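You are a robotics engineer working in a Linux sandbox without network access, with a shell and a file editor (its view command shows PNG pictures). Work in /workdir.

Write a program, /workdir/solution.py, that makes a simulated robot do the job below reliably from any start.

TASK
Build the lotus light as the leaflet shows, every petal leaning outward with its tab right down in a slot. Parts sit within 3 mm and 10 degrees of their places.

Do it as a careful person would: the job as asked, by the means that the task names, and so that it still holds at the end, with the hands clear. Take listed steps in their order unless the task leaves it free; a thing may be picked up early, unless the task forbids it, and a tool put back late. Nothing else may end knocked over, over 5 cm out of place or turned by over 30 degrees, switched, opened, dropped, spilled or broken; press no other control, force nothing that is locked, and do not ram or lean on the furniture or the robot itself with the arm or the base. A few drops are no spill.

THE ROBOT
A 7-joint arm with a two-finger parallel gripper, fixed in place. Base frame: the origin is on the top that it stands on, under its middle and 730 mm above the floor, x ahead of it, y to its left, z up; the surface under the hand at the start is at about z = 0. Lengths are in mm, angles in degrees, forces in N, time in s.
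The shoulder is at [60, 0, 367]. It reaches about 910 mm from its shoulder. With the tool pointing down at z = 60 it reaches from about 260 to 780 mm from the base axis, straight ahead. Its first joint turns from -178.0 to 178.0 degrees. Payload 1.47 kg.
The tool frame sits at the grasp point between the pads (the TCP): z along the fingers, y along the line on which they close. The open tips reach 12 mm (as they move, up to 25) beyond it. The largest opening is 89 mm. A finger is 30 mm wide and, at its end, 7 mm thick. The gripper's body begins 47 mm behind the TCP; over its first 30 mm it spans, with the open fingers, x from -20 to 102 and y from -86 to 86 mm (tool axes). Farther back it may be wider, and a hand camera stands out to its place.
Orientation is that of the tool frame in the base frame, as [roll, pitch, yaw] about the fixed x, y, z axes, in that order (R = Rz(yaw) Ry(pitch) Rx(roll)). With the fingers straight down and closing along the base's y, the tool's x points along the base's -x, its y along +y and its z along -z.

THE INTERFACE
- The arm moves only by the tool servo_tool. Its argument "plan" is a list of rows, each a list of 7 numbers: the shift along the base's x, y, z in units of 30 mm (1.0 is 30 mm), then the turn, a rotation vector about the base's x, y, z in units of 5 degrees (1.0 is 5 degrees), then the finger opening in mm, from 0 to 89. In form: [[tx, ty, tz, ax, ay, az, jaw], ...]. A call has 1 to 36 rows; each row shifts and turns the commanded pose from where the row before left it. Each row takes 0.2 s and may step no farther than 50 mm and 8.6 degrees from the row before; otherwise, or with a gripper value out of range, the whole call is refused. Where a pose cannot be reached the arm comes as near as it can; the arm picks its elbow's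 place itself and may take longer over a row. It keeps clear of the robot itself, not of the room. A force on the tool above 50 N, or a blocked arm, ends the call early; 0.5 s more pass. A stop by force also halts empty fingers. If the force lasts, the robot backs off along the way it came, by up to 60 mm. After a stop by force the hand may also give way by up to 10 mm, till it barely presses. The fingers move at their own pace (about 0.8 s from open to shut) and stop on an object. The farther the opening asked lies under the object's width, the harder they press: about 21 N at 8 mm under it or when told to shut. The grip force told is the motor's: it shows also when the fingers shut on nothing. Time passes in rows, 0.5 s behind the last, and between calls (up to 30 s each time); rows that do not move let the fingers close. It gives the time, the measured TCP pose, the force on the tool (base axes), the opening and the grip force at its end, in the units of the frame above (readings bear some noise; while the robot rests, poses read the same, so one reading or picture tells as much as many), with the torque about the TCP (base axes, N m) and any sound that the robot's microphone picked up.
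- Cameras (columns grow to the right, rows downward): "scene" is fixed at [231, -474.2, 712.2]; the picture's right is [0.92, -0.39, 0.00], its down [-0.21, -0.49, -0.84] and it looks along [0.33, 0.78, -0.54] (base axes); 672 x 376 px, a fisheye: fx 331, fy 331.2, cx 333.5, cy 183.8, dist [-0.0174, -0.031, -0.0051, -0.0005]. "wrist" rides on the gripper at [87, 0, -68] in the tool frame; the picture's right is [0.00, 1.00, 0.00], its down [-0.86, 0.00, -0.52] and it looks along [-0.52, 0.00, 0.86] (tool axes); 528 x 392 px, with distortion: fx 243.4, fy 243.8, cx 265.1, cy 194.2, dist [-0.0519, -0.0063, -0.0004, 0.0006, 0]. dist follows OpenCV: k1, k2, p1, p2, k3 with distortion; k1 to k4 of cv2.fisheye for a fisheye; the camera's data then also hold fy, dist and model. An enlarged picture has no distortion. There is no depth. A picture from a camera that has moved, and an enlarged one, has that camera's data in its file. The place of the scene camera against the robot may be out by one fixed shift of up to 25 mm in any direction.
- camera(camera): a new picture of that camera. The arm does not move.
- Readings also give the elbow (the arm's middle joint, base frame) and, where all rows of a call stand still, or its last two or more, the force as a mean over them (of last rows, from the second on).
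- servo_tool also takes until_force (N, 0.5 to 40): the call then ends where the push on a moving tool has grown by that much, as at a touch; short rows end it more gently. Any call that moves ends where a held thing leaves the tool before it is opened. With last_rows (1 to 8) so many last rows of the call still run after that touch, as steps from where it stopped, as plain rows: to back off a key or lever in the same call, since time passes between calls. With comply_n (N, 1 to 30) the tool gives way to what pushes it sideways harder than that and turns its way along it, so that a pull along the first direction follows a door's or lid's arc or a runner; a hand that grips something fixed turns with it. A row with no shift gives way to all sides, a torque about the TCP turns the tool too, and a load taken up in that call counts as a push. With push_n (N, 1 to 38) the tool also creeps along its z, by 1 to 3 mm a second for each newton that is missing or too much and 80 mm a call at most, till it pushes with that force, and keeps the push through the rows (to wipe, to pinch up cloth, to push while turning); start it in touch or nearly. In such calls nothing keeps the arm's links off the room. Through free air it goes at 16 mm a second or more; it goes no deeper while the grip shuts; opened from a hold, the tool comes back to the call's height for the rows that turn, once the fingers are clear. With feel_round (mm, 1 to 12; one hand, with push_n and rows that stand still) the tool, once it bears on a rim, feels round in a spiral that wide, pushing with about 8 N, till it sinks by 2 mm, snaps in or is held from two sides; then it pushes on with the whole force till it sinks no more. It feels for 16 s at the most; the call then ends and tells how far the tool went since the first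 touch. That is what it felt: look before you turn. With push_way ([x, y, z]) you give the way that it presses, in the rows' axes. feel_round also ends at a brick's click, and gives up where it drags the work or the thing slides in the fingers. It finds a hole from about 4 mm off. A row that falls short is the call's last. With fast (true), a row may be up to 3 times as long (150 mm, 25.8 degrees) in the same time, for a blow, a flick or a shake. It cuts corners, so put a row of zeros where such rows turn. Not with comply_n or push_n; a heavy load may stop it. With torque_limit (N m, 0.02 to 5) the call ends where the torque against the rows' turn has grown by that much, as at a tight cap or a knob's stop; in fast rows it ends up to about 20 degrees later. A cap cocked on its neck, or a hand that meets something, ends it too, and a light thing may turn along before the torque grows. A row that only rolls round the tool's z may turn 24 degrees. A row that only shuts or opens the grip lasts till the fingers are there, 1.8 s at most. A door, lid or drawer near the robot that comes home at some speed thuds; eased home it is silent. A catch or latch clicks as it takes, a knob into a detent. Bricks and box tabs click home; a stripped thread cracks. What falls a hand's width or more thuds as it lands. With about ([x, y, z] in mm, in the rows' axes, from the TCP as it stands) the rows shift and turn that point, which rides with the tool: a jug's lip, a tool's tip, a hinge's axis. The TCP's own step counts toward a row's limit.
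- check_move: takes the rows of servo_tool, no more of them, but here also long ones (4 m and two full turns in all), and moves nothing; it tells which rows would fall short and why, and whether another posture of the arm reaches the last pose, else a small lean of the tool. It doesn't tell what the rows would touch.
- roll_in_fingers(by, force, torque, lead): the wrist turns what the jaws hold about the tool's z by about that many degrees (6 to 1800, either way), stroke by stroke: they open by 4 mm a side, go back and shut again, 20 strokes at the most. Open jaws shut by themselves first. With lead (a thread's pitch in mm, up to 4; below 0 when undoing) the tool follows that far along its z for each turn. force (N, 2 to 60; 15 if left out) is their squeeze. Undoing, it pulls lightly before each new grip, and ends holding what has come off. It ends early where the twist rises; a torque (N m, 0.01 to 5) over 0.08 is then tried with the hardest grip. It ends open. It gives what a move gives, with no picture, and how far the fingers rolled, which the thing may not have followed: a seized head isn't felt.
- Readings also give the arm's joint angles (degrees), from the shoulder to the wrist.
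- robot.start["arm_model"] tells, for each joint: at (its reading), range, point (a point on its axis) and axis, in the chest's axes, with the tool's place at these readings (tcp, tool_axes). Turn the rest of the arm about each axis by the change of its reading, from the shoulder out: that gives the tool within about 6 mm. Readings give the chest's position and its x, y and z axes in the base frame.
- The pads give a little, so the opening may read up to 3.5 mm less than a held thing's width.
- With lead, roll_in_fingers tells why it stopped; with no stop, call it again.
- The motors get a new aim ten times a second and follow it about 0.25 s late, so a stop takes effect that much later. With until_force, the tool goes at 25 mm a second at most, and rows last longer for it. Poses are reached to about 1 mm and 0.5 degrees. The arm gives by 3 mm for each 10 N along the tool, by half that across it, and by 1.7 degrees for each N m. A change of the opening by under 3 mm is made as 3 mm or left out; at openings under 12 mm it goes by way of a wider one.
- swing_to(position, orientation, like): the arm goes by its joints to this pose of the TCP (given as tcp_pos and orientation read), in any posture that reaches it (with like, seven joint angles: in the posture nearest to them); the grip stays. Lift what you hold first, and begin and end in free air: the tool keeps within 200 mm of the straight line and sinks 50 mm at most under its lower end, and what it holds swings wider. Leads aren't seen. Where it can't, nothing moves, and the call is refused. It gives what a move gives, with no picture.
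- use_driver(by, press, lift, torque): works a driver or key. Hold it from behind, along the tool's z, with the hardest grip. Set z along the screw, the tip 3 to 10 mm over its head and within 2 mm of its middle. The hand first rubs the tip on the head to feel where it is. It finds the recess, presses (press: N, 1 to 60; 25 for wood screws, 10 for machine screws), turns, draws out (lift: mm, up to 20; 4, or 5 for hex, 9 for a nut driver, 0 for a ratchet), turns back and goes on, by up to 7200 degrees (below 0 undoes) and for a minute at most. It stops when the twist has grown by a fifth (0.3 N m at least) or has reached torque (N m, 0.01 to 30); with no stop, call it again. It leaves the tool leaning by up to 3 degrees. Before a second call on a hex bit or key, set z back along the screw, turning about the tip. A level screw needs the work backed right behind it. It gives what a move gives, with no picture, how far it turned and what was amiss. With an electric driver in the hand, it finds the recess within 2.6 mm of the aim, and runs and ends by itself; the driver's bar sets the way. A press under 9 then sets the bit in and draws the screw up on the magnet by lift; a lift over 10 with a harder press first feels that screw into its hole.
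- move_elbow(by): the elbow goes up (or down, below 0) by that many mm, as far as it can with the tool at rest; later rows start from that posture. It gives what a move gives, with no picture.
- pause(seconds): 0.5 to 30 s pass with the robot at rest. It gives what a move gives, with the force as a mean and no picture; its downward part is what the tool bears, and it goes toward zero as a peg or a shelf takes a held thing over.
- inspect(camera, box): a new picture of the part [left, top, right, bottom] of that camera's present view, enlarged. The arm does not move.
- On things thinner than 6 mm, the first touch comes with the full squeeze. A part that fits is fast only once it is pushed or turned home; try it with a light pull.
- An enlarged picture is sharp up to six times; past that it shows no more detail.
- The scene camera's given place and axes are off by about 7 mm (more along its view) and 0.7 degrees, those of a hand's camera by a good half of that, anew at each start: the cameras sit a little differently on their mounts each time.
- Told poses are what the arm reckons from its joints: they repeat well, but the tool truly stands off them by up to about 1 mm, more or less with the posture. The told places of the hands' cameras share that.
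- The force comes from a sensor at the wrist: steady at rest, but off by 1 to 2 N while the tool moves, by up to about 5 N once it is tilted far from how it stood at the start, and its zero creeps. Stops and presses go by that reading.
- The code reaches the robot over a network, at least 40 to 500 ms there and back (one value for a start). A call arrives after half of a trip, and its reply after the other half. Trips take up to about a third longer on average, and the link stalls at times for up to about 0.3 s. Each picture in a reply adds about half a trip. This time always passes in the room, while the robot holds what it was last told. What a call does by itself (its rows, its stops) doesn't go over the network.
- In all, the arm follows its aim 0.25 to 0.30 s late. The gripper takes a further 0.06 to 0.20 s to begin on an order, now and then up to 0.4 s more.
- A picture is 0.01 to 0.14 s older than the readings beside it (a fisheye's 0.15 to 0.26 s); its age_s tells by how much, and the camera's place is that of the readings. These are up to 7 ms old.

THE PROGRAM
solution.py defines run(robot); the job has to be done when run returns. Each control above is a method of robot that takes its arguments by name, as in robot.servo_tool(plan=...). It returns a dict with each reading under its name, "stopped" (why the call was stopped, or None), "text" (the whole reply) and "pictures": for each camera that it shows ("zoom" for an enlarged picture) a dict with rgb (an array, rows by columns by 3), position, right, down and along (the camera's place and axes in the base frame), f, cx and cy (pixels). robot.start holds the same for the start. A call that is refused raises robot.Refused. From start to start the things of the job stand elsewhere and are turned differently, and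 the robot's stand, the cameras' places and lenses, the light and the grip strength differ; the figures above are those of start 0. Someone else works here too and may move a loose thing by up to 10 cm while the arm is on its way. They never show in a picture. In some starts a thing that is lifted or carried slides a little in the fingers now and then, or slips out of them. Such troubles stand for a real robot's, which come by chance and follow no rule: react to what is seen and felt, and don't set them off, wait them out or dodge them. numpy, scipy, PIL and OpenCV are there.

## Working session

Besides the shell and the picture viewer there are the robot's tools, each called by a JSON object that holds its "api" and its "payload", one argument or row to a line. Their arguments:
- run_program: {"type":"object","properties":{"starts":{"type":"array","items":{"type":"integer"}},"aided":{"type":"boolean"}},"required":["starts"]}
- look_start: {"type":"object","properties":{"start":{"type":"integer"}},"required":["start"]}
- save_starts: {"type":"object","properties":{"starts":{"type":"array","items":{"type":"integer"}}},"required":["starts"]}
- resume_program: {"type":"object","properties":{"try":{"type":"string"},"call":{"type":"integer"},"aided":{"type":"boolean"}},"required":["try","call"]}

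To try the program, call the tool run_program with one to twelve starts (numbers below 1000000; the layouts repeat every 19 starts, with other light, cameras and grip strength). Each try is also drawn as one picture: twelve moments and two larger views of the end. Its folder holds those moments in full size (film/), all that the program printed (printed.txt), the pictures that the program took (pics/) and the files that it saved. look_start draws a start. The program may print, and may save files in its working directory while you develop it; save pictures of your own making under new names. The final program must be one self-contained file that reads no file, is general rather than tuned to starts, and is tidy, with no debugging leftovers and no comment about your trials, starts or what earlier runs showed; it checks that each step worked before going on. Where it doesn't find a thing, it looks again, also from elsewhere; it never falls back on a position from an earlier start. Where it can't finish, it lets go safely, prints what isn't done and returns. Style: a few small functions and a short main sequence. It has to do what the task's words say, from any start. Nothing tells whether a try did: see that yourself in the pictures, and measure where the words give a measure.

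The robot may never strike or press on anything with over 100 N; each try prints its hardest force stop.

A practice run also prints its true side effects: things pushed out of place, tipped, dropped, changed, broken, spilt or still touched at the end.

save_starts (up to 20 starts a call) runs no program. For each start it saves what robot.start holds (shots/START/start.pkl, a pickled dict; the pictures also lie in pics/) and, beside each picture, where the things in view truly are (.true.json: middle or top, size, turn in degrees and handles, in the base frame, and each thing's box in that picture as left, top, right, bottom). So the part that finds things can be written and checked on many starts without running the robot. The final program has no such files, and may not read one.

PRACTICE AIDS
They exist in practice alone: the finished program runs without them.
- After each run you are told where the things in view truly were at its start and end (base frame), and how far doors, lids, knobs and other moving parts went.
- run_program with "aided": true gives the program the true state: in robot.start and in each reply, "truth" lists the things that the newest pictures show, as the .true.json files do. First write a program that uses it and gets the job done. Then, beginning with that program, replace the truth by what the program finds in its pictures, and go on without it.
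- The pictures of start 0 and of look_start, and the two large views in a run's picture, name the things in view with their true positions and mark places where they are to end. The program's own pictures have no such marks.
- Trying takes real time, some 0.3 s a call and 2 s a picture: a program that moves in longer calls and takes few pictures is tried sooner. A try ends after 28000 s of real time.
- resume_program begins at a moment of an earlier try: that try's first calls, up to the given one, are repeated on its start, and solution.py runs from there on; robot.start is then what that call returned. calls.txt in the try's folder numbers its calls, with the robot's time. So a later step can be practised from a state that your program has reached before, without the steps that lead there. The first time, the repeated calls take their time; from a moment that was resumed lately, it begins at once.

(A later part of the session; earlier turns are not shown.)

```bash
cd /workdir; wc -l src/*.py; cat src/a_geom.py src/b_model.py
```

```text
   72 src/a_geom.py
  199 src/b_model.py
  175 src/c_vision.py
  287 src/d_arm.py
  322 src/e_job.py
  102 src/f_plan.py
  262 src/g_steps.py
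 1419 total
"""Builds the lotus light: the tea light, then five pink and five white petals.

Poses are 4x4 matrices in the base frame (mm, degrees). Everything is found with the wrist
camera by matching models of the kit's parts to its pictures.
"""
from collections import namedtuple
from contextlib import suppress
from functools import cached_property
from itertools import filterfalse, islice, product

import cv2
import numpy as np
from scipy.optimize import least_squares
from scipy.spatial import KDTree
from scipy.spatial.transform import Rotation

RANDOM = np.random.default_rng(0)
inv, norm = np.linalg.inv, np.linalg.norm


# ---------------------------------------------------------------- geometry

def pose(position=(0, 0, 0), rotation=np.eye(3)):
    position, rotation = np.asarray(position, float), np.asarray(rotation, float)
    T = np.tile(np.eye(4), np.broadcast_shapes(position.shape[:-1], rotation.shape[:-2]) + (1, 1))
    T[..., :3, :3], T[..., :3, 3] = rotation, position
    return T


def shift(x=0, y=0, z=0):
    return pose((x, y, z))


def turn(axis, angle):
    return twist(np.multiply.outer(angle, np.eye(6)[3 + 'xyz'.index(axis)]))


def twist(steps):
    """Poses from rows of three shifts and a rotation vector."""
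    steps = np.asarray(steps, float)
    rotation = Rotation.from_rotvec(steps[..., 3:6].reshape(-1, 3), degrees=True).as_matrix()
    return pose(steps[..., :3], rotation.reshape(steps.shape[:-1] + (3, 3)))


def rotation_vector(R):
    return Rotation.from_matrix(R[..., :3, :3]).as_rotvec(degrees=True)


def placed(T, points):
    return np.asarray(points, float) @ np.swapaxes(T[..., :3, :3], -1, -2) + T[..., None, :3, 3]


def grid(*axes):
    return np.stack(np.meshgrid(*axes, indexing='ij'), -1).reshape(-1, len(axes)).astype(float)


def ring(radius, z, count=24):
    angle = np.arange(count) * 2 * np.pi / count
    return np.c_[radius * np.cos(angle), radius * np.sin(angle), np.full(count, float(z))]


def dot(a, b):
    return (a * b).sum(-1, keepdims=True)


def unit(v):
    return v / (norm(v, axis=-1, keepdims=True) + 1e-9)


def ramp(x, low, high):
    return np.clip((x - low) / (high - low), 0, 1)


# ---------------------------------------------------------------- models of the parts

# A place to grip a part: the jaws close along the frame's y, from the opening to the width.
Hold = namedtuple('Hold', 'frame width opening cost')


class Shape:
    """A part: coloured probe points for a coarse search, and its outline for a fine fit.

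    A probe is (colour, points, weight); a negative weight means that the colour is not there.
    A body is (colour, rings), a closed surface through a stack of rings of points.
    A flat thing has fixed edges (points, outward directions, colours) for its outline.
    """

    def __init__(self, probes, bodies=(), centre=(0, 0, 0), edges=None):
        self.probes, self.centre, self.edges = probes, np.array(centre, float), edges
        self.colours = [colour for colour, _ in bodies]
        self.bodies = [np.concatenate([0 * r[:1] + r[0].mean(0), r, 0 * r[:1] + r[-1].mean(0)])
                       for _, r in bodies]

    @cached_property
    def triangles(self):
        corners, owner = [], []
        for index, a in enumerate(self.bodies):
            b = np.roll(a, -1, 1)
            for trio in ((a[:-1], b[:-1], b[1:]), (a[:-1], b[1:], a[1:])):
                corners.append(np.stack(trio, 2).reshape(-1, 3, 3))
                owner.append(np.full(len(corners[-1]), index))
        return np.concatenate(corners), np.concatenate(owner)

    @cached_property
    def cloud(self):
        corners = self.triangles[0]
        return np.unique(np.r_[corners[:, 0], corners.mean(1)].round(1), axis=0)

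    @cached_property
    def radius(self):
        return norm(self.cloud - self.centre, axis=1).max()

    def first_hit(self, eye, targets):
        """For rays from the eye: how far (1 at the target) they first meet a body, and which."""
        corners, owner = self.triangles
        u, v, s = corners[:, 1] - corners[:, 0], corners[:, 2] - corners[:, 0], eye - corners[:, 0]
        rays, q = targets - eye, np.cross(s, u)
        det = rays @ np.cross(v, u).T + 1e-12
        a, b, t = rays @ np.cross(v, s).T / det, rays @ q.T / det, (v * q).sum(1) / det
        t = np.where((a >= 0) & (b >= 0) & (a + b <= 1) & (t > 0), t, np.inf)
        return t.min(1), owner[t.argmin(1)]

    def outline(self, eye):
        """Visible silhouette: points, their outward directions, and the colour inside."""
        if self.edges:
            return self.edges
        found = []
        for index, a in enumerate(self.bodies):
            b = np.roll(a, -1, 1)
            normal = unit(np.cross(b[1:] - a[:-1], a[1:] - b[:-1]))
            front = (normal * (eye - (a[:-1] + a[1:] + b[:-1] + b[1:]) / 4)).sum(-1) > 0
            lengthwise = (a[:-1], a[1:], normal + np.roll(normal, 1, 1), front != np.roll(front, 1, 1))
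            crosswise = (a[1:-1], b[1:-1], normal[1:] + normal[:-1], front[1:] != front[:-1])
            for start, end, out, edge in (lengthwise, crosswise):
                start, step, out = start[edge], (end - start)[edge], out[edge]
                side = unit(np.cross(step, start - eye))
                side *= np.sign((side * out).sum(1))[:, None]
                count = np.round(norm(step, axis=1) / 1.6).astype(int)
                i = np.repeat(np.arange(len(count)), count)
                along = (np.arange(len(i)) - (np.cumsum(count) - count)[i] + 0.5) / count[i]
                found.append((start[i] + along[:, None] * step[i], side[i], np.full(len(i), index)))
        points, sides, body = (np.concatenate(column) for column in zip(*found))
        depth, behind = self.first_hit(eye, points + 0.15 * sides)
        colours = np.array(self.colours)
        seen = np.isinf(depth) | ((depth > 1.005) & (colours[behind] != colours[body]))
        return points[seen], sides[seen], colours[body[seen]]


def block(x, y, bottom, top, bevel):
    """Rings of a box with bevelled edges."""
    def section(a, b, z):
        quarter = np.array([[a, b - bevel, z], [a - bevel, b, z]])
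        half = np.r_[quarter, quarter[::-1] * [-1, 1, 1]]
        return np.r_[half, half * [-1, -1, 1]]
    a, b = x / 2, y / 2
    return np.array([section(a - bevel, b - bevel, bottom), section(a, b, bottom + bevel),
                     section(a, b, top - bevel), section(a - bevel, b - bevel, top)])


class Petal(Shape):
    """Origin under the collar, x the way it leans, z up. It is held by its edges at `centre`."""
    STATIONS = np.array([0, .06, .12, .2, .28, .36, .44, .52, .6, .68, .76, .84, .92, 1])
    count, sunk, tab, soft, clearness, spins = 5, 14, 14, True, 0.55, [np.eye(4)]

    def __init__(self, colour, rest, leans, settled, root, lean, length, cup, half_widths, rim):
        half, rim = np.array(half_widths), np.array(rim)
        blade = shift(root[0], 0, root[1]) @ turn('y', lean)
        across = np.linspace(-1, 1, 7)
        depth = cup * (half[:, None] / 20) ** 2 * (1 - across ** 2) - rim[:, None]
        sheet = np.stack(np.broadcast_arrays(depth, half[:, None] * across, length * self.STATIONS[:, None]), -1)
        rings = np.concatenate([sheet + [0.65, 0, 0], sheet[:, ::-1] - [0.65, 0, 0]], 1)
        edge = np.concatenate([sheet[2:, 0], sheet[2:, -1]])
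        beyond = edge + 3.5 * unit(edge - sheet[6, [0, -1]].mean(0))
        inside = (sheet[2:-1] * [1, 0.85, 1])[:, [0, 1, 3, 5, 6]].reshape(-1, 3)
        probes = [(colour, placed(blade, inside), 1), (colour, placed(blade, beyond), -0.7),
                  ('collar', grid([-2, 2], [-6, 0, 6], [3, 8]), 0.3)]
        bodies = [(colour, placed(blade, rings)), ('collar', block(7.9, 17.9, 0, 11.2, 0.4)),
                  ('collar', block(3.9, 14.0, -self.tab, 1, 0.55))]
        super().__init__(probes, bodies, placed(blade, sheet[half.argmax(), [0, -1]]).mean(0))
        self.colour, self.width, self.name = colour, 2 * half.max(), colour + ' petal'
        self.rests, self.leans, self.settled = ((rest, 35, 10), (145 - lean, 163 - lean)), leans, settled
        self.lookalikes = [turn('y', lean) @ turn('z', 180) @ turn('y', -lean), *turn('y', [-10, 10])]
        self.attitudes = [turn('z', yaw) @ attitude for yaw in range(0, 360, 30)
                          for attitude in (*turn('y', [2, 40, 75, -70 - lean, 140]), *turn('x', [-65, 65]))]
        spine = placed(blade, sheet[-4:, 3])
        tip = pose(spine[1:3].mean(0)) @ turn('y', np.degrees(np.arctan2(*(spine[-1] - spine[0])[::2])))
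        self.holds = [Hold(pose(self.centre), self.width, self.width + 6, 1.5), Hold(tip @ turn('z', 90), 4, 30, 1)]
        for askew, width, cost in ((0, 17.9, 0.3), (18, 19.5, 0.9), (-18, 19.5, 0.9), (90, 7.9, 0.6),
                                   (70, 13.5, 1.2), (-70, 13.5, 1.2), (45, 18.3, 2), (-45, 18.3, 2)):
            self.holds.append(Hold(shift(z=3.5) @ turn('z', askew), width, width + 5, cost))
        self.holds.append(Hold(shift(z=-7), 14, 24, 0.3))


class Light(Shape):
    """The tea light; origin under its middle."""
    colour, width, name, rests, leans = 'candle', 38, 'tea light', ((0, 20, 40), (90,)), range(-30, 31, 15)
    count, sunk, tab, soft, clearness, spins = 1, 8, 0, False, 0.35, turn('z', range(0, 360, 30))
    settled, lookalikes = shift(z=0.4), [shift(z=-12) @ turn('y', 180), *turn('x', [-25, 25]), *turn('y', [-25, 25])]
    attitudes = [np.eye(4)] + [turn('z', yaw) @ turn('y', tilt) for yaw in range(0, 360, 30) for tilt in (40, 90, 140)]

    def __init__(self):
        def lathe(*profile):
            return np.array([ring(radius, z) for radius, z in profile])
        probes = [('cream', np.r_[ring(16, 2), ring(16, 18)], 1), ('cream', ring(25, 10), -0.5),
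                  ('flame', np.r_[ring(2, 24, 4), ring(2, 29, 4)], 0.3)]
        bodies = [('cream', lathe((18, 0), (19, 1))), ('cup', lathe((19, 3.2), (19, 16.4))),
                  ('cream', lathe((19, 18.6), (18, 19.6))),
                  ('flame', lathe((2.75, 19.8), (4.9, 24.7), (2.95, 31.2), (0.6, 36.7)))]
        super().__init__(probes, bodies, (0, 0, 16))
        self.holds = [Hold(pose(self.centre), self.width, self.width + 6, 0)]


class Base(Shape):
    """The lotus base; origin in the middle of its top, x toward an inner slot."""
    INNER = [turn('z', 72 * k) @ shift(33) for k in range(5)]
    OUTER = [turn('z', 36 + 72 * k) @ shift(53) for k in range(5)]
    SLOT = np.array([2.15, 7.2, 0])

    def __init__(self):
        slots = np.array(self.INNER + self.OUTER)
        probes = [('green', np.r_[ring(25, 0, 6), ring(45, 0, 12), ring(60, 0)], 1), ('green', ring(95, -20), -1),
                  ('dark', placed(slots, grid([0], [-4, 0, 4], [0])).reshape(-1, 3), 0.5)]
        rim = np.r_[grid([-1, 1], np.linspace(-0.8, 0.8, 8), [0]), grid([-0.5, 0, 0.5], [-1, 1], [0])]
        points = placed(slots, rim * self.SLOT).reshape(-1, 3)
        sides = placed(slots, rim * self.SLOT - np.trunc(rim)).reshape(-1, 3) - points
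        points = np.r_[points, ring(64, 0, 90), ring(19.6, 0, 30)]
        edges = points, np.r_[sides, ring(1, 0, 90), -ring(1, 0, 30)], np.full(len(points), 'green')
        super().__init__(probes, [('green', np.array([ring(64, -20), ring(64, -0.2)]))], edges=edges)


class Flower(Shape):
    """The base and the parts seated in it, as one thing."""

    def __init__(self, seated):
        self.members = [(BASE, np.eye(4))] + [(part, seat @ part.settled) for part, seat in seated]
        super().__init__([(colour, placed(T, points), weight)
                          for shape, T in self.members for colour, points, weight in shape.probes])

    def outline(self, eye):
        found = []
        for shape, T in self.members:
            points, sides, colours = shape.outline(placed(inv(T), eye)[0])
            points, sides = placed(T, points), sides @ T[:3, :3].T
            shown = unhidden(points + 0.3 * sides, eye, [other for other in self.members if other[1] is not T])
            found.append((points[shown], sides[shown], colours[shown]))
        return [np.concatenate(column) for column in zip(*found)]


def border(half_x, half_y, z):
    """Points round a rectangle."""
    along = np.linspace(-0.95, 0.95, 16)
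    return np.r_[grid([-1, 1], along, [1]), grid(along, [-1, 1], [1])] * [half_x, half_y, z]


PINK = Petal('pink', 52, range(-25, 31, 5), shift(0.45, 0, 0.2) @ turn('y', 1.8), (1.3, 9.6), 47.5, 62.7, 2.6,
             [10.08, 14.34, 18.13, 22.19, 25.24, 27.32, 28.21, 27.94, 26.35, 23.56, 19.65, 14.74, 8.81, .3],
             [-.32, -.92, -1.43, -1.79, -2.01, -2.22, -2.52, -2.94, -3.40, -3.81, -3.98, -3.64, -2.57, -1.09])
WHITE = Petal('white', 73, range(-25, 21, 5), shift(0.25, 0, 0.6) @ turn('y', 0.6), (1.6, 10.0), 21.0, 54.5, 4.74,
              [8.91, 12.75, 15.89, 19.02, 20.57, 21.15, 20.71, 19.27, 17.33, 14.84, 11.96, 8.67, 4.93, .3],
              [.38, .37, .52, .72, .83, .70, .30, -.24, -.77, -1.22, -1.48, -1.49, -1.12, -.45])
LIGHT, BASE = Light(), Base()
SEATS = {LIGHT: [shift(z=-8) @ spin for spin in LIGHT.spins], PINK: BASE.OUTER, WHITE: BASE.INNER}
BOARD = Shape([('board', border(160 - inset, 400 - inset, 6), np.sign(inset)) for inset in (-25, -6, 6, 25)],
              edges=(border(160, 400, 4), np.trunc(border(1, 1, 0)), np.full(64, 'board')))
SLOPE = turn('y', -54)
LEAFLET = Shape([('white', placed(SLOPE, np.r_[grid([8], range(-200, 201, 20), [0]),
                                               grid(range(10, 150, 14), [-203, 203], [0])]), 1),
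                 ('white', np.r_[grid([-10], range(-200, 201, 20), [0]),
                                 grid(range(0, 40, 4), [-222, 222], [0])], -1)],
                [('white', placed(SLOPE @ shift(163), block(326, 420, -1, 0, 0.2)))])
```

```bash
cd /workdir; cat src/c_vision.py
```

```text
# ---------------------------------------------------------------- pictures and model matching

REACHES = (4, 3, 2, 1.2, 0.8, 0.6)


class Eye:
    """What is learnt about the wrist camera: its mount and its colour cast."""

    def __init__(self, picture, tcp):
        self.mount = pose(camera_axes(picture).T @ (picture['position'] - np.array(tcp)))
        self.f, self.middle = picture['f'], np.array([picture['cx'], picture['cy']])
        self.size, self.grey = np.array(picture['rgb'].shape[1::-1]), np.zeros(2)


def camera_axes(picture):
    return Rotation.from_matrix(np.c_[picture['right'], picture['down'], picture['along']]).as_matrix()


class View:
    """One undistorted picture with its camera."""

    def __init__(self, picture, hand, width, eye):
        self.rgb, self.hand, self.width, self.eye = picture['rgb'].astype(np.float32), hand, width, eye
        self.told = pose(hand[:3, 3], camera_axes(picture))
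        self.f, self.middle = picture['f'], np.array([picture['cx'], picture['cy']])
        self.size = np.array(self.rgb.shape[1::-1])

    @property
    def pose(self):
        return self.told @ self.eye.mount

    def project(self, points):
        local = placed(inv(self.pose), points)
        return local[..., :2] * self.f / np.maximum(local[..., 2:], 1) + self.middle

    @cached_property
    def chroma(self):
        level = np.log(cv2.GaussianBlur(self.rgb, (0, 0), 1.0) + 3)
        return level[..., [0, 2]] - level[..., 1:2]

    @cached_property
    def contrast(self):
        mix = np.float32([[0.3, 0.5, 0.2], [1.5, -1.5, 0], [0, -1.5, 1.5]])
        return cv2.GaussianBlur(self.rgb, (0, 0), 0.8) @ mix.T

    @cached_property
    def clear(self):
        """1 where the fingers are not in the picture."""
        mask = np.ones(self.rgb.shape[:2], np.float32)
        for low, high in finger_boxes(self.width):
            corners = self.project(placed(self.hand, grid(*zip(low - 1, high + 1))))
            cv2.fillConvexPoly(mask, cv2.convexHull(np.int32(corners.clip(-9999, 9999))), 0)
        return mask

    @cached_property
    def colours(self):
        """How well each pixel fits each material (0 to 1, a half if unknown), by hue against the board's."""
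        red, blue = np.moveaxis(self.chroma - self.eye.grey.astype(np.float32), -1, 0)
        level = self.contrast[..., 0]
        lit = ramp(level, 35, 55)
        pale = lit * ramp(np.abs(red + 0.005 - 0.15 * blue), 0.065, 0.035)
        maps = dict(pink=lit * ramp(red, 0.12, 0.22) * ramp(blue, -0.2, -0.1),
                    white=pale * ramp(blue, -0.04, -0.08) * ramp(blue, -0.34, -0.27),
                    collar=lit * ramp(np.abs(red + 0.02), 0.11, 0.07) * ramp(np.abs(blue + 0.38), 0.19, 0.12),
                    cream=lit * ramp(np.abs(red - 0.02), 0.08, 0.05) * ramp(np.abs(blue + 0.2), 0.12, 0.07),
                    flame=ramp(red, 0.08, 0.16) * ramp(blue, -0.5, -0.65),
                    green=ramp(red, -0.12, -0.2) * ramp(blue, -0.3, -0.42),
                    board=ramp(np.hypot(red, blue), 0.1, 0.06), cup=0.5 * lit,
                    dark=ramp(level / (cv2.GaussianBlur(level, (0, 0), 12) + 1), 0.9, 0.6))
        near_flame = cv2.dilate(maps['flame'], np.ones((31, 31)))
        maps['candle'] = np.maximum(maps['cream'], maps['flame']) * (0.9 + 0.1 * near_flame)
        return {name: (0.5 + (fit - 0.5) * self.clear).astype(np.float32) for name, fit in maps.items()}


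def sample(image, pixels, outside=0.0):
    flat = pixels.reshape(-1, pixels.shape[-2], 2).astype(np.float32)
    values = cv2.remap(image, flat, None, cv2.INTER_LINEAR, borderValue=(outside,) * 4)
    return values.reshape(pixels.shape[:-1] + image.shape[2:])


def match(shape, poses, views):
    """How well the probes fit at each pose: 1 at best, 0 where nothing is seen."""
    score = 0
    for view, (colour, points, weight) in product(views, shape.probes):
        seen = sample(view.colours[colour], view.project(placed(poses, points)), 0.5)
        score = score + weight * (2 * seen.mean(-1) - 1)
    return score / len(views) / sum(abs(weight) for _, _, weight in shape.probes)


def search(shape, seeds, views, spread, keep=1, rounds=9, tries=60):
    """Climbs from each seed pose by ever smaller random steps; gives the best poses."""
    best, spread = np.array(seeds) @ pose(shape.centre), np.array(spread, float)
    for _ in range(rounds):
        steps = RANDOM.normal(size=(len(best), tries, 6)) * spread
        steps[:, 0] = 0
        poses = best[:, None] @ twist(steps)
        score = match(shape, poses @ pose(-shape.centre), views)
        order = np.argsort(-score.max(1))[:max(keep, int(0.75 * len(best)))]
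        best, spread = poses[order, score.argmax(1)[order]], 0.75 * spread
    return best[:keep] @ pose(-shape.centre)


def find_edges(view, pixels, normals, colours, reach):
    """Offset along each normal of the clearest edge within reach, and how clear it is."""
    steps = np.arange(-reach - 1, reach + 1.01, 0.5)
    line = pixels[:, None] + normals[:, None] * steps[:, None]
    slope = norm(np.gradient(sample(view.contrast, line), 0.5, axis=1), axis=2)
    inside = np.zeros_like(slope)
    for colour in set(colours):
        chosen = colours == colour
        inside[chosen] = sample(view.colours[colour], line[chosen] - 3 * normals[chosen, None])
    peak = (slope >= np.roll(slope, 1, 1)) & (slope >= np.roll(slope, -1, 1)) & (np.abs(steps) <= reach)
    merit = peak * np.sqrt(slope) * (0.4 + inside) * np.exp(-0.7 * (steps / reach) ** 2)
    at = (np.arange(len(line)), merit.argmax(1))
    near = np.maximum(slope - 0.6 * slope[at][:, None], 0) * (np.abs(steps - steps[at[1], None]) < 2)
    clear = ramp(slope[at], 1.5, 5) * peak[at] * (0.5 + 0.5 * inside[at])
    return (near * steps).sum(1) / (near.sum(1) + 1e-9), clear


def best(scored):
    return max(scored, key=lambda pair: pair[1])


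def unhidden(points, eye, others):
    """Which points no other thing hides from the eye."""
    shown = np.ones(len(points), bool)
    for shape, T in others:
        local, source = placed(inv(T), points), placed(inv(T), eye)[0]
        near = norm(np.cross(unit(local - source), shape.centre - source), axis=1) < shape.radius
        if near.any():
            shown[near] &= shape.first_hit(source, local[near])[0] > 1
    return shown


def refine(shape, start, views, doubt, others=(), squeeze=1.0, reaches=REACHES):
    """Fits the outline to edges. doubt: how far each shift, turn and the squeeze may be off.

    Gives the pose and the share of the outline that lies on an edge.
    """
    def posed(x):
        scale = np.eye(4) + np.diag([0, 1, 0, 0]) * (squeeze - 1 + x[..., 6, None, None])
        return start @ pose(shape.centre) @ twist(x) @ scale @ pose(-shape.centre)

    x, doubt, quality = np.zeros(7), np.r_[doubt, 0][:7] + 1e-4, 0
    for reach in reaches:
        slopes, errors, weights = [], [], []
        for view in views:
            T, eye = posed(x), view.pose[:3, 3]
            points, sides, colours = shape.outline(placed(inv(T), eye)[0])
            scale = view.f / norm(placed(T, shape.centre) - eye)
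            pixels, span = view.project(placed(T, points)), max(2, np.ceil(reach * scale))
            shown = ((pixels > span + 2) & (pixels < view.size - span - 3)).all(1)
            shown &= (sample(view.clear, pixels) > 0.5) | (norm(placed(T, points) - eye, axis=1) < 135)
            shown[shown] = unhidden(placed(T, points + 0.3 * sides)[shown], eye, others)
            if not shown.any():
                continue
            points, pixels = points[shown], pixels[shown]
            normals = unit(view.project(placed(T, points + 0.01 * sides[shown])) - pixels)
            offset, clear = find_edges(view, pixels, normals, colours[shown], span)
            moved = view.project(placed(posed(x + 1e-3 * np.eye(7)), points)) - pixels
            noise = max(0.6, span / 4)
            slopes.append((moved * normals).sum(-1).T / 1e-3 / noise)
            errors.append(offset / noise)
            weights.append(clear)
        if not slopes:
            return start, 0
        J, error, weight = (np.concatenate(column) for column in (slopes, errors, weights))
        step = np.zeros(7)
        for _ in range(6):
            w = 0.25 * weight / (1 + (error - J @ step) ** 2)
            step = np.linalg.solve((J.T * w) @ J + np.diag(doubt ** -2), (J.T * w) @ error - x / doubt ** 2)
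        x, quality = x + step, np.mean(weight / (1 + (error - J @ step) ** 2 / 2))
    return start @ pose(shape.centre) @ twist(x) @ pose(-shape.centre), quality
```

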